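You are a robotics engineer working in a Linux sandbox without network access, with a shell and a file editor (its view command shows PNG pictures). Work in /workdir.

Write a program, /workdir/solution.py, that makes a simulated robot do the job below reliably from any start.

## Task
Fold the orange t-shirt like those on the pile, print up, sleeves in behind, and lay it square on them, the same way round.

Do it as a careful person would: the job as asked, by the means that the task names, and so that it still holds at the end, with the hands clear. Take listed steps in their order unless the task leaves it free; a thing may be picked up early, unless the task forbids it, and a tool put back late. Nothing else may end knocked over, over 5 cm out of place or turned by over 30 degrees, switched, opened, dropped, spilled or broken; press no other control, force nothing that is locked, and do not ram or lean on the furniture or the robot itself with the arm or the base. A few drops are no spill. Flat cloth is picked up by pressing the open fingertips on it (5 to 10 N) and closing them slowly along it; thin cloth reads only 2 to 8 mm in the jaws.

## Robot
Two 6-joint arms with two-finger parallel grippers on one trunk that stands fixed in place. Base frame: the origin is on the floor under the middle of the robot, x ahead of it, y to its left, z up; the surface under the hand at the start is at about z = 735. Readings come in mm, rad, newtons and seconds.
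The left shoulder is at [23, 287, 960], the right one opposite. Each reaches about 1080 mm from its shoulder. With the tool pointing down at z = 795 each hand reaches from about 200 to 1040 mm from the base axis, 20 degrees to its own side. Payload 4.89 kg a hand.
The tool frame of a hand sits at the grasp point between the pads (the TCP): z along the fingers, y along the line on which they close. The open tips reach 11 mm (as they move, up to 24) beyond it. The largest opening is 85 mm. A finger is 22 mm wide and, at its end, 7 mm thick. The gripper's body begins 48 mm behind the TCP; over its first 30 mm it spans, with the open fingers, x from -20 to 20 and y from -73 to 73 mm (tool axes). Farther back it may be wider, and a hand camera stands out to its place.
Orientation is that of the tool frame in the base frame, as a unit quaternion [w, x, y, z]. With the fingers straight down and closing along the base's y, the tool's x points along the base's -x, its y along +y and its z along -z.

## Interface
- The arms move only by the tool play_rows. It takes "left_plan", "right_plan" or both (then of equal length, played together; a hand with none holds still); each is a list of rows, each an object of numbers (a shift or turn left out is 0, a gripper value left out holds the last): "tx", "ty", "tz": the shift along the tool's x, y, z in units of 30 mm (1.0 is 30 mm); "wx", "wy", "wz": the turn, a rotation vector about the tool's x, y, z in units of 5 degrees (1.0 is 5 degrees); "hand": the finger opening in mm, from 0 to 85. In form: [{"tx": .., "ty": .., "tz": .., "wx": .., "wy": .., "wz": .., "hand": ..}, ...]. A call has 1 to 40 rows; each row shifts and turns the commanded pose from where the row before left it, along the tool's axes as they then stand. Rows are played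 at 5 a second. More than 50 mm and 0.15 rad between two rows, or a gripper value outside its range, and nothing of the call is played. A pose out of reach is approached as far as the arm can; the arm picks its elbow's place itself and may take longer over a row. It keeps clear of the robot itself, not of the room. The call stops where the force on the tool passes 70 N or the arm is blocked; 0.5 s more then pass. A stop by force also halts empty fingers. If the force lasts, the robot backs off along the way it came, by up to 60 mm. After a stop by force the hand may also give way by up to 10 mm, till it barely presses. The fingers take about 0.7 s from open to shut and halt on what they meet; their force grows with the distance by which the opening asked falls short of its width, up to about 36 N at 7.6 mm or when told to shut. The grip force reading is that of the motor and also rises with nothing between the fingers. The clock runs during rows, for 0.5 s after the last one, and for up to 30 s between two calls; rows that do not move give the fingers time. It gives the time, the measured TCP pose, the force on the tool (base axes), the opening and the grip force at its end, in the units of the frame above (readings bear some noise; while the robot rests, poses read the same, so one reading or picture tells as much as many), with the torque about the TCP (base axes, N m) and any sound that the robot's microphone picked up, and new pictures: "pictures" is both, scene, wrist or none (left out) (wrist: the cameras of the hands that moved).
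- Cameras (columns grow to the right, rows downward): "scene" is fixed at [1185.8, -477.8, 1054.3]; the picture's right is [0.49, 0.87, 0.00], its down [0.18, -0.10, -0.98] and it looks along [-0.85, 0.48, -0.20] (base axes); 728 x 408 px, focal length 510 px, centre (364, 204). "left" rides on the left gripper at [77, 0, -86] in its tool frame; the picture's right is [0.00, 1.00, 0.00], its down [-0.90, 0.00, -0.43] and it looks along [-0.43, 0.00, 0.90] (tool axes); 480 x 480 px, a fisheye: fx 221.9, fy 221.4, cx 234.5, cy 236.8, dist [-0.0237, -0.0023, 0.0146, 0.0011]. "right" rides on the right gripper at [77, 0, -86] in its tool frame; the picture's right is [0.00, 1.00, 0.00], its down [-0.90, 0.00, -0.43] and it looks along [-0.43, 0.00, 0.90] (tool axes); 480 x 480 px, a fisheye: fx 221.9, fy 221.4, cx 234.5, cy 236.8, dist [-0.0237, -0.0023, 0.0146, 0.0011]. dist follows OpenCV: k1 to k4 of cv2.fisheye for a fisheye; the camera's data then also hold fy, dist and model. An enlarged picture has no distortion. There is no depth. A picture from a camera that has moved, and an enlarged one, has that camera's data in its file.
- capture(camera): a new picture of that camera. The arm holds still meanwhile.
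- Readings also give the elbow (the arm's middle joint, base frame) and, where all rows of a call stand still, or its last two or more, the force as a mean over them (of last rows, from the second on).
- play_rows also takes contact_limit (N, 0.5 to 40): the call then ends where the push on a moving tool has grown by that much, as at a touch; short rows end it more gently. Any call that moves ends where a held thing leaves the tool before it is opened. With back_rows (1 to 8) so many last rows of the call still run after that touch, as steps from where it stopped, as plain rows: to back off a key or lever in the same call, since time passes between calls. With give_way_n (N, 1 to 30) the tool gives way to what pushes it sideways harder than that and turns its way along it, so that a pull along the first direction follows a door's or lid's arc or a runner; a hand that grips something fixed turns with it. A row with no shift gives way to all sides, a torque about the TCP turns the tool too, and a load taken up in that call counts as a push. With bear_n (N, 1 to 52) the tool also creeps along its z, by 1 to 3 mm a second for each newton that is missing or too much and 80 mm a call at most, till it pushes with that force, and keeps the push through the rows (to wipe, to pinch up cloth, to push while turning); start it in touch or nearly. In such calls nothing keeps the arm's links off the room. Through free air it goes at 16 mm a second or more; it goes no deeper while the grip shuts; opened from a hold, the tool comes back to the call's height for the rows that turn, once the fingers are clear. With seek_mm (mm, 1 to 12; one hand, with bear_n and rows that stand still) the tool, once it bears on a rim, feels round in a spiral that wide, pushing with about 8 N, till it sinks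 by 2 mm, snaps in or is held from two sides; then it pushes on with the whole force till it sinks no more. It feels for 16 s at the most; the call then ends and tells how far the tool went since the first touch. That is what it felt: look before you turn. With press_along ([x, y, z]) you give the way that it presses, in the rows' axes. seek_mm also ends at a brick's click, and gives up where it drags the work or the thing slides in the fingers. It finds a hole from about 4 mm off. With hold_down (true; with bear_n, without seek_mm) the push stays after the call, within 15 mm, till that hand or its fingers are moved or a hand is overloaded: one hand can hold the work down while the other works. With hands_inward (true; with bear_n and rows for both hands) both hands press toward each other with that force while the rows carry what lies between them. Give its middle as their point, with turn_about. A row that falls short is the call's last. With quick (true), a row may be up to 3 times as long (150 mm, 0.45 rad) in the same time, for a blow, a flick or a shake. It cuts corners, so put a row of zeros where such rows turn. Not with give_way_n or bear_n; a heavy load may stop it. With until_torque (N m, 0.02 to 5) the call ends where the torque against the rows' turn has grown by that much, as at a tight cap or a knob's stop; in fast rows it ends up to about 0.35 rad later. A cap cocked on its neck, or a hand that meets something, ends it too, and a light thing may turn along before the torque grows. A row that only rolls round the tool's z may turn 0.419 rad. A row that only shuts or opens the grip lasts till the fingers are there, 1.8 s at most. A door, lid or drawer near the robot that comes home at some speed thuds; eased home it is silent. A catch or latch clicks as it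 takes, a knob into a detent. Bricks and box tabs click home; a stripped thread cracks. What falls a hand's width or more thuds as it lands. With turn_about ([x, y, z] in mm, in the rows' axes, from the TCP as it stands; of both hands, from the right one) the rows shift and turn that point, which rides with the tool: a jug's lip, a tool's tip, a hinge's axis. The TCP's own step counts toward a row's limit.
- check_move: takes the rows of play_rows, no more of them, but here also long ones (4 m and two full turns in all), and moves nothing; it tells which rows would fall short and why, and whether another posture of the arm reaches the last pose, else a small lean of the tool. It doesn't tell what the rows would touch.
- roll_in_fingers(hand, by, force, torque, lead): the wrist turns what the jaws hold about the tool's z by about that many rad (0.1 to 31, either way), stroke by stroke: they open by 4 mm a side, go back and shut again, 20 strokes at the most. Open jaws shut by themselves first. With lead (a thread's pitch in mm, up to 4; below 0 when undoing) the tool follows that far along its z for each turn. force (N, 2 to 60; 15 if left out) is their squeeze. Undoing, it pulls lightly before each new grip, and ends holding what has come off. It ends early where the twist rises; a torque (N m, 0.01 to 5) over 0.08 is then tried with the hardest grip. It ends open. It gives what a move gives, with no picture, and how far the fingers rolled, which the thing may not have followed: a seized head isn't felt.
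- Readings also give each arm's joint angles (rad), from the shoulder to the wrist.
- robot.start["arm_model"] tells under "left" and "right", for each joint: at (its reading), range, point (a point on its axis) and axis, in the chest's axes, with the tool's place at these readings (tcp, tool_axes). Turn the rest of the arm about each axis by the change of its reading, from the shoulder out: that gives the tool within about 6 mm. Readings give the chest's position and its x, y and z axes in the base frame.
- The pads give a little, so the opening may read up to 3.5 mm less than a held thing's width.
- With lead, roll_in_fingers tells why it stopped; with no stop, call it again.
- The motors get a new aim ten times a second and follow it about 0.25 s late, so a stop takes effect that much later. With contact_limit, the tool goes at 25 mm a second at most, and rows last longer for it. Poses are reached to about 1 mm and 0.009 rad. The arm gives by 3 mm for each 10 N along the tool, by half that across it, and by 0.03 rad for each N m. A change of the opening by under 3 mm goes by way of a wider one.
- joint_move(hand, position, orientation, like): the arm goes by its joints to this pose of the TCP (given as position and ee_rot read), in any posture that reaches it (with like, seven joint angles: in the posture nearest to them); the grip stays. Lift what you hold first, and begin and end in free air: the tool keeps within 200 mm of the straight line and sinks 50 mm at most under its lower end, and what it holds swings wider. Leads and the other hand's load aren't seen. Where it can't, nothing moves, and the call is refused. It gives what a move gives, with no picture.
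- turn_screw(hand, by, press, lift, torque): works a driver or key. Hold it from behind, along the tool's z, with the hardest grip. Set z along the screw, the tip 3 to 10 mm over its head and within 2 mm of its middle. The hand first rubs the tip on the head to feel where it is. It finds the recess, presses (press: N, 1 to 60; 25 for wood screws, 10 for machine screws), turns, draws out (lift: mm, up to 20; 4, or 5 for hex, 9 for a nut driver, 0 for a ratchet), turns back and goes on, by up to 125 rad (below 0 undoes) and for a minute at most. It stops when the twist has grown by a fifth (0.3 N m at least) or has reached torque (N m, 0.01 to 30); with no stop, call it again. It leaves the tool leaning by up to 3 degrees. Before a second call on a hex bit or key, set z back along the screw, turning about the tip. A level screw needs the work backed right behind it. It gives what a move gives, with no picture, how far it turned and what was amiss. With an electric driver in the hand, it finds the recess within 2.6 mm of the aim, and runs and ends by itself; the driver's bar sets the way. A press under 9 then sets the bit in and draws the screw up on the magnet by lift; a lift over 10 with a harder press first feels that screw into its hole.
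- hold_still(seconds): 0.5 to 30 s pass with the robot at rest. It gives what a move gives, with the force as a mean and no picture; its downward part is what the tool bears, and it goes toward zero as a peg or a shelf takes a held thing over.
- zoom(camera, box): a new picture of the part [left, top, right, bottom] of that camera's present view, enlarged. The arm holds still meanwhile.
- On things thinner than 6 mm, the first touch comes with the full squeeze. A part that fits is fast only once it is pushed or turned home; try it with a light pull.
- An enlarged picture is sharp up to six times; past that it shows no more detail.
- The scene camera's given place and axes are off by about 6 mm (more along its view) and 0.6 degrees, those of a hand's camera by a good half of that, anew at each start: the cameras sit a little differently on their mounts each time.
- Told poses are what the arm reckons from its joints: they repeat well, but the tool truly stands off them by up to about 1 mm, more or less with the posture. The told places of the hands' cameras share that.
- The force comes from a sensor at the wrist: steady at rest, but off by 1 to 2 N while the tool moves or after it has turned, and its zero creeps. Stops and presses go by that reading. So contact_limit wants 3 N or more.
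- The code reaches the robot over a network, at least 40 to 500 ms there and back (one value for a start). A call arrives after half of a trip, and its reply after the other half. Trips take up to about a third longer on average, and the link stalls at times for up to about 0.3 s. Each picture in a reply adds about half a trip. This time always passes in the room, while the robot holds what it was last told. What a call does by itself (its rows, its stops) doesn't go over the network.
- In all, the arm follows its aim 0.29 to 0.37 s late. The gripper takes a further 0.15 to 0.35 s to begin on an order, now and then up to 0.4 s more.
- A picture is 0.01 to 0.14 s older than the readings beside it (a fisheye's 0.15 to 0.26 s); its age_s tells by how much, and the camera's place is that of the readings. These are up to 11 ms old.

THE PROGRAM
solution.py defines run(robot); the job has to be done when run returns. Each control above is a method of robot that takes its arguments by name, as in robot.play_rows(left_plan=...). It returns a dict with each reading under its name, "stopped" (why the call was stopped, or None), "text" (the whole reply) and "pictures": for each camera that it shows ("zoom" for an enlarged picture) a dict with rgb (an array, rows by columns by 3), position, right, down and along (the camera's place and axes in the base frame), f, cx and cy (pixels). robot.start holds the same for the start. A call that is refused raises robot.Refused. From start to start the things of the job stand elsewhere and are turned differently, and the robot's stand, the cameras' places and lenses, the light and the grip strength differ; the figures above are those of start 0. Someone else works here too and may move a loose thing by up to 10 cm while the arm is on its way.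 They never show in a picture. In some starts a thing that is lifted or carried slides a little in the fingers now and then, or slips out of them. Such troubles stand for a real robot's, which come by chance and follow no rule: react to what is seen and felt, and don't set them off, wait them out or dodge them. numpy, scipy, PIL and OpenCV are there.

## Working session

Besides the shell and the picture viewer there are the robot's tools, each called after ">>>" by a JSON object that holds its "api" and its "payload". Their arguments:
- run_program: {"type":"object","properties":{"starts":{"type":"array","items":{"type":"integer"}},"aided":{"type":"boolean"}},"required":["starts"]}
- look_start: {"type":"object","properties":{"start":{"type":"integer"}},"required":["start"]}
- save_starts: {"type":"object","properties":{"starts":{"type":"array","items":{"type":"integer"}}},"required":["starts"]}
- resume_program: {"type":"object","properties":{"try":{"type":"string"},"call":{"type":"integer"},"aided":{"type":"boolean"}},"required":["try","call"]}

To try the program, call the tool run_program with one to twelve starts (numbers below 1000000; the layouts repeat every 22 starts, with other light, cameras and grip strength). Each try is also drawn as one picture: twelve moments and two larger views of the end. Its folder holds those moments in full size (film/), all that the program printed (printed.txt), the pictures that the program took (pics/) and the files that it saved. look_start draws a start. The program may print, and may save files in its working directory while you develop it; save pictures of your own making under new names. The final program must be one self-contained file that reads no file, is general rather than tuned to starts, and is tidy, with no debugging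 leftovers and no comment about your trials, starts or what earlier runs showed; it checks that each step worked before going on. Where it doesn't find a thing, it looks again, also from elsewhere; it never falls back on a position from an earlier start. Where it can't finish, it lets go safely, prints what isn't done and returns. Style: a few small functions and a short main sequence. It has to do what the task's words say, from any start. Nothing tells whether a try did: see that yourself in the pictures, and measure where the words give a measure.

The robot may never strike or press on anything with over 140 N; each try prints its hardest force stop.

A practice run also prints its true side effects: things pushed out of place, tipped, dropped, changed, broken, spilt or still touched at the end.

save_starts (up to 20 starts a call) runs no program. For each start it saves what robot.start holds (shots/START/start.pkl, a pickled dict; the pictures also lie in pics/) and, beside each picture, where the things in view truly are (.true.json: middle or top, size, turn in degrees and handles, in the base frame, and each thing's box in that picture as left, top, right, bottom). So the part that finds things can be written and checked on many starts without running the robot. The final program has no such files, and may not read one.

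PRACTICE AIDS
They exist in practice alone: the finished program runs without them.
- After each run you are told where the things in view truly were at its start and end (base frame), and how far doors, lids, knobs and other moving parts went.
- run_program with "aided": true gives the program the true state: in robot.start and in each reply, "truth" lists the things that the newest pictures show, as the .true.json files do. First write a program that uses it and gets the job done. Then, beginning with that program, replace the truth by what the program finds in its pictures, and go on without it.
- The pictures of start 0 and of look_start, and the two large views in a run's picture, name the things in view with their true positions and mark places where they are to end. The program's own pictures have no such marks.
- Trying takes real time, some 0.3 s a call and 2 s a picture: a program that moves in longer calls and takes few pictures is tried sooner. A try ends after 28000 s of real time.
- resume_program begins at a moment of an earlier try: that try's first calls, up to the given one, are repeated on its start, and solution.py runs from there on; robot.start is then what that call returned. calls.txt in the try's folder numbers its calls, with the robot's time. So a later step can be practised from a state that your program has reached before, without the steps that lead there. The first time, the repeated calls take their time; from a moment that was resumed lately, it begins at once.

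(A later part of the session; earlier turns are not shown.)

>>> {"api": "run_program", "payload": {"starts": [0,1,3,4,5,7,8,9,12,13,16,20], "aided": true}}

```text
start 0: the program ran to its end; ended at 566 s after 187 calls; force stops 0; side effects: none; picture: runs/040_start0/film.png
truly, at the start (base frame, mm): orange t-shirt middle [796.0, -135.0, 765.0], its own corners (two of the hem, then the upper outer ends) [[747.0, -71.0, 737.0], [770.0, -151.0, 740.0], [735.0, -196.0, 736.0], [806.0, -30.0, 736.0]], the middle of its top edge [860.0, -214.0, 744.0], 17% lying open; folded orange t-shirt middle [584.0, -417.0, 766.0], turned -143.0 degrees; folded orange t-shirt middle [587.0, -426.0, 745.0], turned -145.0 degrees
truly, at the end (base frame, mm): orange t-shirt middle [935.0, -115.0, 740.0], its own corners (two of the hem, then the upper outer ends) [[1117.0, -333.0, 737.0], [819.0, -201.0, 750.0], [916.0, 172.0, 748.0], [790.0, -301.0, 738.0]], the middle of its top edge [789.0, -16.0, 737.0], 62% lying open

start 1: the program ran to its end; ended at 496 s after 183 calls; force stops 0; side effects: none; picture: runs/040_start1/film.png
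truly, at the start (base frame, mm): orange t-shirt middle [661.0, -32.0, 765.0], its own corners (two of the hem, then the upper outer ends) [[583.0, -13.0, 737.0], [651.0, -61.0, 740.0], [652.0, -117.0, 736.0], [603.0, 56.0, 736.0]], the middle of its top edge [761.0, -53.0, 744.0], 18% lying open; folded orange t-shirt middle [654.0, -336.0, 766.0], turned -76.0 degrees; folded orange t-shirt middle [664.0, -323.0, 745.0], turned -79.0 degrees; aluminium knob middle [540.0, 420.0, 743.0], turned -90.0 degrees; copper dome tweeter middle [615.0, 450.0, 744.0], turned -90.0 degrees; felt damper middle [615.0, 510.0, 755.0], turned -90.0 degrees; walnut front plate middle [745.0, 470.0, 745.0], turned -88.0 degrees; leaflet middle [939.0, 530.0, 868.0], turned -90.0 degrees
truly, at the end (base frame, mm): orange t-shirt middle [614.0, 124.0, 742.0], its own corners (two of the hem, then the upper outer ends) [[508.0, -171.0, 745.0], [730.0, 57.0, 745.0], [486.0, 361.0, 744.0], [834.0, 41.0, 741.0]], the middle of its top edge [697.0, 289.0, 737.0], 60% lying open

start 3: the program ran to its end; ended at 572 s after 193 calls; force stops 0; side effects: none; picture: runs/040_start3/film.png
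truly, at the start (base frame, mm): orange t-shirt middle [797.0, -26.0, 765.0], its own corners (two of the hem, then the upper outer ends) [[764.0, 47.0, 737.0], [768.0, -36.0, 740.0], [723.0, -71.0, 736.0], [831.0, 73.0, 736.0]], the middle of its top edge [841.0, -119.0, 744.0], 18% lying open; folded orange t-shirt middle [645.0, -224.0, 766.0], turned -136.0 degrees; folded orange t-shirt middle [653.0, -229.0, 745.0], turned -139.0 degrees
truly, at the end (base frame, mm): orange t-shirt middle [968.0, 81.0, 741.0], its own corners (two of the hem, then the upper outer ends) [[1046.0, -182.0, 737.0], [906.0, -40.0, 741.0], [1035.0, 306.0, 741.0], [729.0, 26.0, 747.0]], the middle of its top edge [881.0, 265.0, 737.0], 67% lying open

start 4: the program ran to its end; ended at 514 s after 177 calls; force stops 0; side effects: none; picture: runs/040_start4/film.png
truly, at the start (base frame, mm): orange t-shirt middle [498.0, 18.0, 765.0], its own corners (two of the hem, then the upper outer ends) [[420.0, 36.0, 737.0], [488.0, -11.0, 740.0], [490.0, -68.0, 736.0], [439.0, 105.0, 736.0]], the middle of its top edge [598.0, -2.0, 744.0], 18% lying open; leaflet middle [739.0, 530.0, 868.0], turned -90.0 degrees; folded orange t-shirt middle [479.0, -273.0, 766.0], turned -79.0 degrees; walnut front plate middle [545.0, 470.0, 745.0], turned -88.0 degrees; folded orange t-shirt middle [490.0, -261.0, 745.0], turned -82.0 degrees; copper dome tweeter middle [415.0, 450.0, 744.0], turned -90.0 degrees; felt damper middle [415.0, 510.0, 755.0], turned -90.0 degrees; aluminium knob middle [340.0, 420.0, 743.0], turned -90.0 degrees
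truly, at the end (base frame, mm): orange t-shirt middle [778.0, -148.0, 744.0], its own corners (two of the hem, then the upper outer ends) [[742.0, -141.0, 737.0], [850.0, -350.0, 737.0], [867.0, -352.0, 764.0], [700.0, 138.0, 757.0]], the middle of its top edge [866.0, -75.0, 741.0], 45% lying open

start 5: the program ran to its end; ended at 581 s after 187 calls; force stops 0; side effects: none; picture: runs/040_start5/film.png
truly, at the start (base frame, mm): orange t-shirt middle [722.0, 80.0, 765.0], its own corners (two of the hem, then the upper outer ends) [[713.0, 160.0, 737.0], [691.0, 80.0, 740.0], [638.0, 61.0, 736.0], [786.0, 164.0, 736.0]], the middle of its top edge [734.0, -21.0, 744.0], 18% lying open; folded orange t-shirt middle [521.0, -242.0, 766.0], turned -136.0 degrees; folded orange t-shirt middle [529.0, -246.0, 745.0], turned -138.0 degrees
truly, at the end (base frame, mm): orange t-shirt middle [858.0, -140.0, 748.0], its own corners (two of the hem, then the upper outer ends) [[776.0, 150.0, 752.0], [825.0, -167.0, 766.0], [838.0, -326.0, 742.0], [928.0, -147.0, 736.0]], the middle of its top edge [836.0, -314.0, 749.0], 34% lying open

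start 7: the program ran to its end; ended at 578 s after 222 calls; force stops 0; side effects: none; picture: runs/040_start7/film.png
truly, at the start (base frame, mm): orange t-shirt middle [770.0, 67.0, 765.0], its own corners (two of the hem, then the upper outer ends) [[690.0, 76.0, 737.0], [762.0, 37.0, 740.0], [770.0, -20.0, 736.0], [702.0, 147.0, 736.0]], the middle of its top edge [871.0, 56.0, 744.0], 18% lying open; folded orange t-shirt middle [721.0, -161.0, 766.0], turned -90.0 degrees; folded orange t-shirt middle [730.0, -158.0, 745.0], turned -93.0 degrees; aluminium knob middle [640.0, 520.0, 743.0], turned -90.0 degrees; copper dome tweeter middle [715.0, 550.0, 744.0], turned -90.0 degrees; felt damper middle [715.0, 610.0, 755.0], turned -90.0 degrees
truly, at the end (base frame, mm): orange t-shirt middle [777.0, 130.0, 749.0], its own corners (two of the hem, then the upper outer ends) [[899.0, 84.0, 740.0], [878.0, 143.0, 741.0], [819.0, 158.0, 755.0], [784.0, 192.0, 753.0]], the middle of its top edge [899.0, 107.0, 737.0], 26% lying open; folded orange t-shirt middle [721.0, -161.0, 766.0], turned -90.0 degrees

start 8: the program ran to its end; ended at 580 s after 216 calls; force stops 0; side effects: none; picture: runs/040_start8/film.png
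truly, at the start (base frame, mm): orange t-shirt middle [489.0, 542.0, 765.0], its own corners (two of the hem, then the upper outer ends) [[417.0, 577.0, 737.0], [473.0, 516.0, 740.0], [461.0, 460.0, 736.0], [452.0, 640.0, 736.0]], the middle of its top edge [582.0, 499.0, 744.0], 18% lying open; folded orange t-shirt middle [470.0, 191.0, 766.0], turned -72.0 degrees; folded orange t-shirt middle [479.0, 205.0, 745.0], turned -75.0 degrees
truly, at the end (base frame, mm): orange t-shirt middle [897.0, 323.0, 742.0], its own corners (two of the hem, then the upper outer ends) [[765.0, 385.0, 752.0], [1040.0, 579.0, 737.0], [717.0, 471.0, 743.0], [976.0, 46.0, 751.0]], the middle of its top edge [780.0, 192.0, 737.0], 60% lying open

start 9: the program ran to its end; ended at 399 s after 140 calls; force stops 0; side effects: none; picture: runs/040_start9/film.png
truly, at the start (base frame, mm): orange t-shirt middle [696.0, -87.0, 765.0], its own corners (two of the hem, then the upper outer ends) [[616.0, -96.0, 737.0], [696.0, -117.0, 740.0], [716.0, -171.0, 736.0], [612.0, -24.0, 736.0]], the middle of its top edge [797.0, -73.0, 744.0], 18% lying open; folded orange t-shirt middle [664.0, -391.0, 766.0], turned -80.0 degrees; folded orange t-shirt middle [675.0, -379.0, 745.0], turned -83.0 degrees; aluminium knob middle [540.0, 320.0, 743.0], turned -90.0 degrees; copper dome tweeter middle [615.0, 350.0, 744.0], turned -90.0 degrees; felt damper middle [615.0, 410.0, 755.0], turned -90.0 degrees; walnut front plate middle [745.0, 370.0, 745.0], turned -88.0 degrees
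truly, at the end (base frame, mm): orange t-shirt middle [667.0, -394.0, 794.0], its own corners (two of the hem, then the upper outer ends) [[750.0, -345.0, 780.0], [745.0, -439.0, 791.0], [729.0, -365.0, 801.0], [715.0, -436.0, 803.0]], the middle of its top edge [787.0, -387.0, 773.0], 26% lying open; folded orange t-shirt middle [664.0, -391.0, 766.0], turned -80.0 degrees; folded orange t-shirt middle [675.0, -379.0, 745.0], turned -83.0 degrees

start 12: the program ran to its end; ended at 577 s after 191 calls; force stops 0; side effects: none; picture: runs/040_start12/film.png
truly, at the start (base frame, mm): orange t-shirt middle [795.0, -36.0, 765.0], its own corners (two of the hem, then the upper outer ends) [[716.0, -23.0, 737.0], [787.0, -65.0, 740.0], [792.0, -122.0, 736.0], [732.0, 48.0, 736.0]], the middle of its top edge [896.0, -51.0, 744.0], 18% lying open; aluminium knob middle [640.0, 420.0, 743.0], turned -90.0 degrees; copper dome tweeter middle [715.0, 450.0, 744.0], turned -90.0 degrees; felt damper middle [715.0, 510.0, 755.0], turned -90.0 degrees; folded orange t-shirt middle [831.0, -369.0, 766.0], turned -83.0 degrees; folded orange t-shirt middle [843.0, -359.0, 745.0], turned -85.0 degrees; walnut front plate middle [845.0, 470.0, 745.0], turned -88.0 degrees
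truly, at the end (base frame, mm): orange t-shirt middle [858.0, 34.0, 741.0], its own corners (two of the hem, then the upper outer ends) [[651.0, -177.0, 737.0], [585.0, 149.0, 746.0], [920.0, 222.0, 743.0], [1011.0, -150.0, 736.0]], the middle of its top edge [957.0, 58.0, 741.0], 82% lying open

start 13: the program ran to its end; ended at 221 s after 73 calls; force stops 0; side effects: none; picture: runs/040_start13/film.png
truly, at the start (base frame, mm): orange t-shirt middle [697.0, 71.0, 765.0], its own corners (two of the hem, then the upper outer ends) [[677.0, 149.0, 737.0], [667.0, 67.0, 740.0], [616.0, 40.0, 736.0], [748.0, 163.0, 736.0]], the middle of its top edge [724.0, -27.0, 744.0], 17% lying open; folded orange t-shirt middle [468.0, -142.0, 766.0], turned -147.0 degrees; folded orange t-shirt middle [472.0, -152.0, 745.0], turned -149.0 degrees
truly, at the end (base frame, mm): orange t-shirt middle [732.0, -21.0, 740.0], its own corners (two of the hem, then the upper outer ends) [[435.0, 23.0, 749.0], [656.0, 259.0, 742.0], [965.0, 95.0, 742.0], [629.0, -254.0, 740.0]], the middle of its top edge [888.0, -169.0, 737.0], 92% lying open; folded orange t-shirt middle [472.0, -152.0, 745.0], turned -149.0 degrees; folded orange t-shirt middle [468.0, -142.0, 766.0], turned -147.0 degrees; walnut front plate middle [1107.0, 336.0, 745.0], turned -133.0 degrees; leaflet middle [1286.0, 241.0, 868.0], turned -135.0 degrees
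Starting over: an arm was stopped on its way
Starting over: an arm was stopped on its way
Starting over: an arm was stopped on its way
Starting over: an arm was stopped on its way
Starting over: an arm was stopped on its way

start 16: the program ran to its end; ended at 536 s after 199 calls; force stops 0; side effects: none; picture: runs/040_start16/film.png
truly, at the start (base frame, mm): orange t-shirt middle [719.0, 51.0, 765.0], its own corners (two of the hem, then the upper outer ends) [[671.0, 116.0, 737.0], [693.0, 36.0, 740.0], [657.0, -8.0, 736.0], [732.0, 155.0, 736.0]], the middle of its top edge [781.0, -30.0, 744.0], 18% lying open; folded orange t-shirt middle [601.0, -192.0, 766.0], turned -125.0 degrees; folded orange t-shirt middle [618.0, -192.0, 745.0], turned -128.0 degrees
truly, at the end (base frame, mm): orange t-shirt middle [920.0, 118.0, 745.0], its own corners (two of the hem, then the upper outer ends) [[1011.0, -158.0, 745.0], [795.0, 71.0, 756.0], [1037.0, 334.0, 736.0], [709.0, 28.0, 745.0]], the middle of its top edge [887.0, 214.0, 737.0], 49% lying open

start 20: the program ran to its end; ended at 482 s after 179 calls; force stops 0; side effects: none; picture: runs/040_start20/film.png
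truly, at the start (base frame, mm): orange t-shirt middle [478.0, 19.0, 765.0], its own corners (two of the hem, then the upper outer ends) [[409.0, 61.0, 737.0], [458.0, -6.0, 740.0], [441.0, -60.0, 736.0], [450.0, 120.0, 736.0]], the middle of its top edge [565.0, -33.0, 744.0], 18% lying open; folded orange t-shirt middle [504.0, -329.0, 766.0], turned -63.0 degrees; folded orange t-shirt middle [511.0, -320.0, 745.0], turned -65.0 degrees; leaflet middle [738.0, 530.0, 868.0], turned -90.0 degrees; walnut front plate middle [545.0, 470.0, 745.0], turned -88.0 degrees; copper dome tweeter middle [415.0, 450.0, 744.0], turned -90.0 degrees; felt damper middle [415.0, 510.0, 755.0], turned -90.0 degrees; aluminium knob middle [340.0, 420.0, 743.0], turned -90.0 degrees
truly, at the end (base frame, mm): orange t-shirt middle [512.0, -341.0, 791.0], its own corners (two of the hem, then the upper outer ends) [[565.0, -293.0, 786.0], [596.0, -402.0, 767.0], [603.0, -376.0, 780.0], [547.0, -347.0, 783.0]], the middle of its top edge [598.0, -270.0, 782.0], 28% lying open; folded orange t-shirt middle [504.0, -329.0, 766.0], turned -63.0 degrees; folded orange t-shirt middle [511.0, -320.0, 745.0], turned -65.0 degrees
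```

```bash
cd /workdir && ls && wc -l src/*.py dev/*.py | tail -40 && ls tries | tail -15
```

```text
dev
pics
runs
shots
solution.py
src
start0
v
   156 src/a_base.py
    93 src/b_arms.py
    88 src/c_vision.py
    67 src/d_room.py
   217 src/e_plan.py
   153 src/f_act.py
    73 src/g_shirt.py
    66 src/h_spread.py
    59 src/i_fold.py
   103 src/j_steps.py
    75 dev/debug.py
    10 dev/e.py
    41 dev/e008.py
    26 dev/e038.py
     6 dev/flip.py
    60 dev/g_old.py
     3 dev/ids.py
    16 dev/kin.py
    11 dev/last.py
    71 dev/lib0.py
    22 dev/load.py
    21 dev/looks.py
    10 dev/maps.py
     5 dev/mkids.py
     8 dev/mont.py
    13 dev/orth.py
     4 dev/q20.py
     7 dev/quick.py
    55 dev/s1.py
    29 dev/s2.py
    38 dev/s3.py
     8 dev/sub.py
     1 dev/truths.py
    24 dev/vis.py
     6 dev/x.py
  1645 totalls: cannot access 'tries': No such file or directory
```

```bash
cd /workdir && cat src/a_base.py src/b_arms.py src/c_vision.py src/d_room.py
```

```text
"""Fold the crumpled t-shirt like those on the pile and lay it square on them.

Lengths are in mm and angles in rad, in the base frame.
"""
from collections import namedtuple
from itertools import accumulate, islice, permutations, product

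import cv2
import numpy as np
from scipy import ndimage, optimize
from scipy.spatial.transform import Rotation, Slerp

TABLE = 735.0
UP = np.array([0.0, 0.0, 1.0])
DEG = np.pi / 180


class Setback(Exception):
    """A step did not work out; the shirt has to be spread out anew."""


class Miss(Setback):
    """The hands did not get hold of the shirt; the step can be tried again."""


# ---------------------------------------------------------------- geometry

def norm(v):
    return np.linalg.norm(v, axis=-1)


def unit(v):
    return v / (norm(v)[..., None] + 1e-9)


def dot(a, b):
    return (a * b).sum(-1)


def wrap(angle):
    return (angle + np.pi) % (2 * np.pi) - np.pi


def heading(v):
    return np.arctan2(v[..., 1], v[..., 0])


def toward(angle):
    return np.stack([np.cos(angle), np.sin(angle)], -1)


def at(xy, z):
    """Points of the plane, put at the height z."""
    xy = np.asarray(xy, float)
    return np.stack(np.broadcast_arrays(xy[..., 0], xy[..., 1], z), -1)


def turn(vector):
    vector = np.asarray(vector, float)
    return Rotation.from_rotvec(vector.reshape(-1, 3)).as_matrix().reshape(vector.shape + (3,))


def placed(points, pose):
    """Points of a flat thing's own frame on the table; pose is (x, y, heading)."""
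    points = np.asarray(points, float)
    return pose[:2] + points[..., :1] * toward(pose[2]) + points[..., 1:] * toward(pose[2] + np.pi / 2)


def relative(points, pose):
    return (points - pose[:2]) @ np.column_stack([toward(pose[2]), toward(pose[2] + np.pi / 2)])


# ---------------------------------------------------------------- arm model

HANDS = ("left", "right")
MIRROR = {"left": np.array([1.0, -1.0, 1.0]), "right": np.ones(3)}
SHOULDER = np.array([60.0, -420.0, 960.0])
UPPER_ARM, FOREARM, WRIST_SIDE, WRIST_OUT, TOOL = 425.0, 392.0, 134.0, 100.0, 242.0
FINGERTIP = 24.0
JOINT_LOW = np.array([-1.5, -1.2, 0.27, -0.9, 0.45, -2.9])
JOINT_HIGH = np.array([1.7, 1.9, 2.62, 4.6, 2.7, 2.9])
CAMERA = np.array([77.0, 0.0, -86.0])
PARKED = np.array([-0.7, -0.25, 1.6, 1.35, np.pi / 2, 0.0])
HAND_BALLS = np.array([[0, 0, -285], [0, 0, -242], [0, 0, -190], [0, 0, -140], [0, 0, -95],
                       [0, 36, -50], [0, -36, -50], [84, 0, -98]])
BALL_RADII = np.array([65, 65, 70, 58, 58, 58, 48, 48, 48, 52, 52, 52, 55, 52, 45, 48, 48, 32, 32, 28])


def joints_for(hand, tcp, axes):
    """Joint angles that put the tool at these poses; the elbow comes out straight where it can't."""
    z, x = axes[..., 2] * MIRROR[hand], axes[..., 0] * MIRROR[hand]
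    wrist = tcp * MIRROR[hand] - TOOL * z - SHOULDER
    q0 = heading(wrist) - np.arcsin(np.minimum(1, WRIST_SIDE / norm(wrist[..., :2])))
    ahead, side = at(toward(q0), 0), at(toward(q0 + np.pi / 2), 0)
    link = unit(np.cross(z, side))
    wrist = wrist - WRIST_OUT * link
    out, high = dot(wrist, ahead), wrist[..., 2]
    q2 = np.arccos(np.clip((out**2 + high**2 - UPPER_ARM**2 - FOREARM**2) / (2 * UPPER_ARM * FOREARM), -1, 1))
    q1 = np.arctan2(out, high) - np.arctan2(FOREARM * np.sin(q2), UPPER_ARM + FOREARM * np.cos(q2))
    q3 = wrap(q1 + q2 + np.arctan2(link[..., 2], dot(link, ahead)) - 1.8) + 1.8
    q4 = np.arccos(np.clip(dot(z, side), -1, 1))
    q5 = np.arctan2(dot(np.cross(x, link), z), -dot(link, x))
    return np.stack([q0, q1, q2, q3, q4, q5], -1)


def in_range(q, leeway=0):
    return ((q > JOINT_LOW - leeway) & (q < JOINT_HIGH + leeway)).all(-1)


def homeward(hand, xy):
    return (SHOULDER * MIRROR[hand])[:2] - xy


def arm_at(hand, q):
    """For joint angles q: the TCP, the tool's axes, and the middles of balls that cover the arm."""
    q0, q1, q2, q3, q4, q5 = np.moveaxis(q, -1, 0)[..., None]
    ahead = at(toward(q0[..., 0]), 0)
    side = np.cross(UP, ahead)
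    elbow = SHOULDER + UPPER_ARM * (np.sin(q1) * ahead + np.cos(q1) * UP)
    fore = FOREARM * (np.sin(q1 + q2) * ahead + np.cos(q1 + q2) * UP)
    link = np.cos(q3 - q1 - q2) * ahead + np.sin(q3 - q1 - q2) * UP
    z = np.cos(q4) * side + np.sin(q4) * np.cross(side, link)
    x = -np.cos(q5) * link - np.sin(q5) * np.cross(z, link)
    wrist = elbow + fore + WRIST_SIDE * side
    arm = [elbow + 40 * side, elbow + 150 * side, *np.linspace(SHOULDER, elbow, 5)[:4] + 138 * side,
           *np.linspace(elbow, elbow + fore, 5)[1:], wrist - 30 * link, wrist + 30 * link]
    tcp, x, z = (v * MIRROR[hand] for v in (wrist + WRIST_OUT * link + TOOL * z, x, z))
    axes = np.stack([x, np.cross(z, x), z], -1)
    on_hand = tcp[..., None, :] + HAND_BALLS @ np.swapaxes(axes, -1, -2)
    return tcp, axes, np.concatenate([np.stack(arm, -2) * MIRROR[hand], on_hand], -2)


def raised(hand, q, height):
    """The joint angles at which the hand, lifted as straight up as can be, is so high over the table."""
    tcp, axes, balls = arm_at(hand, q)
    rise = max(0, TABLE + height - min(tcp[2], balls[-len(HAND_BALLS):, 2].min() - 50))
    options = joints_for(hand, tcp + at(np.outer(np.arange(0, 250, 10), unit(homeward(hand, tcp[:2]))), rise), axes)
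    return np.clip(options[(options[:, 2] > JOINT_LOW[2]).argmax()], JOINT_LOW, JOINT_HIGH)


def route(hand, start, goal, height):
    """Joint angles, a row apart, that take a hand up to the height, over and down."""
    corners = [start, raised(hand, start, height), raised(hand, goal, height), goal]
    angles = [start]
    for leg in zip(corners, corners[1:]):
        tcps, axes, _ = arm_at(hand, np.linspace(*leg, 11))
        rows = max(norm(np.diff(tcps, axis=0)).max() / 4.5, norm(np.diff(axes, axis=0)).max() / 0.0115)
        angles += list(np.linspace(*leg, int(rows + 0.99) + 1)[1:])
    return np.array(angles)


def gap_between(balls, others):
    squares = dot(balls, balls)[..., None] + dot(others, others)[..., None, :] - 2 * balls @ np.swapaxes(others, -1, -2)
    return (np.sqrt(abs(squares)) - BALL_RADII - BALL_RADII[:, None]).min((-1, -2))


# ---------------------------------------------------------------- moving

def rows_along(start, tcps, axes, counts):
    """Rows that lead from the pose start through the given poses, so many for each."""
    rows = []
    here, facing = start
    for goal, goal_axes, count in zip(tcps, axes, counts):
        spin = Rotation.from_matrix(facing.T @ goal_axes).as_rotvec() / count
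        for _ in range(count):
            step = np.r_[facing.T @ (goal - here) / count / 30, spin / (5 * DEG)]
            rows.append(dict(zip(("tx", "ty", "tz", "wx", "wy", "wz"), step.tolist())))
            facing = facing @ turn(spin)
        here = goal
    return rows


class Arms:
    """The robot's two arms, their newest readings and the room in which they move."""

    def __init__(self, robot):
        self.robot = robot
        self.state = robot.start
        self.room = None
        self.misses = 0

    def pose(self, hand):
        axes = Rotation.from_quat(np.roll(self.state[hand + "_ee_rot"], -1)).as_matrix()
        return np.array(self.state[hand + "_position"]), axes

    def joints(self, hand):
        return np.delete(self.state[hand + "_joint angles"], 2)

    def push(self, hand):
        return self.state[hand + "_ft_force"][2]

    def holds(self, hand):
        return 0.3 < self.state[hand + "_width"] < 25

    def picture(self, hand):
        return self.robot.capture(camera=hand)["pictures"][hand]

    def play(self, rows, **options):
        """Play rows for one hand or both; tell whether they ran to their end."""
        for first in range(0, max(map(len, rows.values())), 40):
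            plans = {hand + "_plan": plan[first:first + 40] for hand, plan in rows.items()}
            self.state = self.robot.play_rows(**plans, **options)
            if self.state["stopped"] or "out of reach" in self.state["text"]:
                return False
        return True

    def move(self, paths, speed=240, opening=None, **options):
        """Lead each hand through its (TCPs, axes), in step with the other."""
        counts = 1
        for hand, (tcps, axes) in paths.items():
            here, facing = self.pose(hand)
            spins = Rotation.from_matrix(np.swapaxes([facing, *axes[:-1]], 1, 2) @ axes).magnitude()
            shifts = norm(np.diff([here, *tcps], axis=0))
            counts = np.maximum(counts, np.ceil(np.maximum(shifts * 5 / speed, spins / 0.147)).astype(int))
        rows = {hand: rows_along(self.pose(hand), *path, counts) for hand, path in paths.items()}
        if opening is not None:
            for plan in rows.values():
                plan[0]["hand"] = opening
        return self.play(rows, **options)

    def shift(self, shifts, **options):
        """Move each hand by its vector without turning it."""
        return self.move({hand: ([self.pose(hand)[0] + by], [self.pose(hand)[1]]) for hand, by in shifts.items()},
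                         **options)

    def travel(self, goals):
        """Take the empty hands to these joint angles, clear of each other; an arm without a goal is parked."""
        def risk(gaps):
            return (np.clip(5 - gaps / 10, 0, None)**4).sum()

        routes, options = [], []
        for hand in HANDS:
            poses = [arm_at(hand, route(hand, self.joints(hand), goals.get(hand, PARKED), height))
                     for height in ((120, 220, 330) if self.room else (330,))]
            routes.append([(risk(self.room.clearance(pose[2])) if self.room else 0, *pose) for pose in poses])
        for pair, lead in product(product(*routes), (0, 4, -4, 10, -10, 20, -20, 40, -40)):
            waits = max(lead, 0), max(-lead, 0)
            rows = np.arange(max(wait + len(one[1]) for wait, one in zip(waits, pair)))
            left, right = ([part[np.clip(rows - wait, 0, len(part) - 1)] for part in one[1:]]
                           for wait, one in zip(waits, pair))
            options.append((len(rows) + sum(map(first, pair)) + risk(gap_between(left[2], right[2])),
                            {"left": left[:2], "right": right[:2]}))
        if not self.move(min(options, key=first)[1]):
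            raise Setback("an arm was stopped on its way")

    def set_fingers(self, hands, opening):
        return self.play({hand: [{"hand": opening}] for hand in hands})


# ---------------------------------------------------------------- seeing

CELL = 2.5
CORNER = np.array([150.0, -850.0])
GROUND = CORNER + CELL * np.moveaxis(np.mgrid[:460, :820], 0, -1)


def colours_at(picture, points):
    """The colours that a hand camera shows at a grid of points; black where it can't see."""
    x, y, z = ((points - picture["position"]) @ np.array(picture[axis]) for axis in ("right", "down", "along"))
    radius = np.hypot(x, y) + 1e-9
    angle = np.arctan2(radius, z)
    bent = angle * np.polyval([*picture["dist"][::-1], 1], angle**2) / radius
    u, v = picture["f"] * bent * x, picture["fy"] * bent * y
    seen = (angle < 1.05) & ((v < 22) | ((abs(u) < 50) & (v < 110)))
    colours = cv2.remap(cv2.GaussianBlur(picture["rgb"], (0, 0), 0.7), np.float32(u + picture["cx"]),
                        np.float32(v + picture["cy"]), cv2.INTER_LINEAR)
    return np.moveaxis(np.float32(colours) * seen[..., None], -1, 0)


def is_orange(colours):
    r, g, b = colours + 3
    return (r > 25) & (g < 0.76 * r) & (b < 0.64 * r) & (g - b < 0.56 * (r - b)) & (g - b > 0.1 * (r - b))


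def is_table(colours):
    r, g, b = colours
    return (g > 20) & (g > 1.1 * r + 2) & (g > b)


def value_at(grid, xy, cell=CELL):
    """A map of the table, read at these points."""
    index = np.moveaxis((np.asarray(xy) - CORNER) / cell, -1, 0)
    return ndimage.map_coordinates(grid, index.reshape(2, -1), order=1, mode="nearest").reshape(index.shape[1:])


def depth_in(mask):
    """How far each cell lies inside the mask; below zero outside."""
    inside, outside = (cv2.distanceTransform(np.uint8(m), cv2.DIST_L2, 0) for m in (mask, ~mask))
    return np.where(mask, inside - 0.5, 0.5 - outside) * CELL


def largest(mask):
    labels, count = ndimage.label(mask)
    return labels == 1 + np.bincount(labels.ravel())[1:].argmax() if count else mask


def trace(corners, step=12):
    """Points along the line through these corners."""
    corners = np.asarray(corners, float)
    lengths = np.r_[0, np.cumsum(norm(np.diff(corners, axis=0)))]
    marks = np.linspace(0, lengths[-1], int(lengths[-1] / step) + 2)
    return np.column_stack([np.interp(marks, lengths, column) for column in corners.T])


def rectangle(size):
    return trace(np.array([[1, 1], [1, -1], [-1, -1], [-1, 1], [1, 1]]) * size / 2)


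def refine(outline, depth, pose):
    """The pose near the given one at which the outline lies best on the border of a depth map."""
    return optimize.least_squares(lambda p: value_at(depth, placed(outline, p)), pose,
                                  loss="cauchy", f_scale=5, x_scale=[1, 1, 0.005]).x


def locate(outline, depth):
    """The best pose for an outline whose origin lies in the cloth, and its mean misfit."""
    def misfit(points):
        return np.minimum(abs(value_at(depth, points)), 20).mean(-1)

    spots = GROUND[::4, ::4][depth[::4, ::4] >= min(30, depth[::4, ::4].max())]
    angles = np.arange(0, 360, 6) * DEG
    scores = np.array([misfit(spots[:, None] + placed(outline, np.r_[0, 0, angle])) for angle in angles])
    poses = [refine(outline, depth, np.r_[spots[scores[i].argmin()], angles[i]]) for i in scores.min(1).argsort()[:6]]
    best = min(poses, key=lambda pose: misfit(placed(outline, pose)))
    return best, misfit(placed(outline, best))


def cloth_in(picture, height):
    """Maps of the cloth and of the print on it, for cloth that lies so high over the table."""
    colours = colours_at(picture, at(GROUND, TABLE + height))
    orange = is_orange(colours)
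    cloth = ndimage.binary_opening(ndimage.binary_fill_holes(orange) & ~is_table(colours), iterations=2)
    whiteness = (colours[2] + 3) / (colours[0] + 3)
    plain = np.median(whiteness[orange]) if orange.any() else 0
    return cloth, ndimage.binary_erosion(cloth, iterations=5) & (whiteness > plain + 0.4 * (1 - plain))


# ---------------------------------------------------------------- the table and what stands on it

FOLDED = np.array([226.0, 200.0])
PILE_HEIGHT = 41.0
VOXEL = 10.0


def find_pile(cloth, ink):
    """The pose of the pile, heading for its collars, and how badly its outline fits."""
    depth = depth_in(cloth)
    pose, _ = locate(rectangle(FOLDED), depth)
    marks = relative(GROUND[ink], pose)
    marks = marks[norm(marks) < 100]
    if len(marks) < 100:
        return pose, np.inf
    pose[2] += np.round(heading(-marks.mean(0)) / (np.pi / 2)) * np.pi / 2
    pose = refine(rectangle(FOLDED), depth, pose)
    return pose, np.median(abs(value_at(depth, placed(rectangle(FOLDED), pose))))


class Room:
    """Where the table is free, and how far everything is from the other things on it."""

    def __init__(self, pictures):
        views = [colours_at(picture, at(GROUND, TABLE)) for picture in pictures]
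        seen = sum(view.any(0) for view in views)
        bare = sum(map(is_table, views)) >= np.clip(seen / 2, 1, 2)
        bare = largest(ndimage.binary_opening(bare, iterations=2))
        hull = cv2.convexHull(np.int32(np.argwhere(bare)[:, ::-1]))
        self.table = depth_in(cv2.fillConvexPoly(np.zeros(bare.shape, np.uint8), hull, 1) > 0)
        orange = ndimage.binary_fill_holes(sum(map(is_orange, views)) > seen / 2)
        labels, count = ndimage.label(depth_in(orange) > 30)
        areas = np.bincount(labels.ravel()) * CELL**2
        self.cloth = depth_in((labels > 0) & (areas[labels] > 9000)) > -30
        things = ndimage.binary_opening(~bare & (self.table > 25) & (depth_in(self.cloth) < -45))
        self.free = np.minimum(self.table, -depth_in(things))
        self.heights = self.heights_of(depth_in(things)[::4, ::4] > -15, pictures)
        self.space = self.space_over(self.heights)
        self.pile = self.off_pile = self.open = self.places = None

    @staticmethod
    def heights_of(things, pictures):
        """A thing ends where the table shows behind it."""
        levels = np.arange(40, 330, VOXEL)
        points = at(GROUND[::4, ::4][things][:, None], TABLE + levels)
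        empty = np.any([is_table(colours_at(picture, points)) for picture in pictures], 0)
        heights = np.zeros(things.shape)
        heights[things] = np.where(empty, levels, levels[-1]).min(1)
        return ndimage.maximum_filter(heights, 3) * things

    @staticmethod
    def space_over(heights):
        return ndimage.distance_transform_edt(np.arange(0, 560, VOXEL) > heights[..., None]) * VOXEL

    def set_pile(self, pose):
        self.pile = pose
        self.off_pile = (abs(relative(GROUND, pose)) - FOLDED / 2 - 12).max(-1)
        self.open = np.minimum(self.free, self.off_pile)
        self.space = self.space_over(np.maximum(self.heights, PILE_HEIGHT * (self.off_pile[::4, ::4] < 0)))

    def clearance(self, balls):
        """How far an arm stays from the table and the things on it."""
        index = np.rint((balls - [*CORNER, TABLE]) / VOXEL).astype(int)
        index = np.clip(index, 0, np.array(self.space.shape) - 1)
        return (self.space[tuple(np.moveaxis(index, -1, 0))] - BALL_RADII).min(-1)
```

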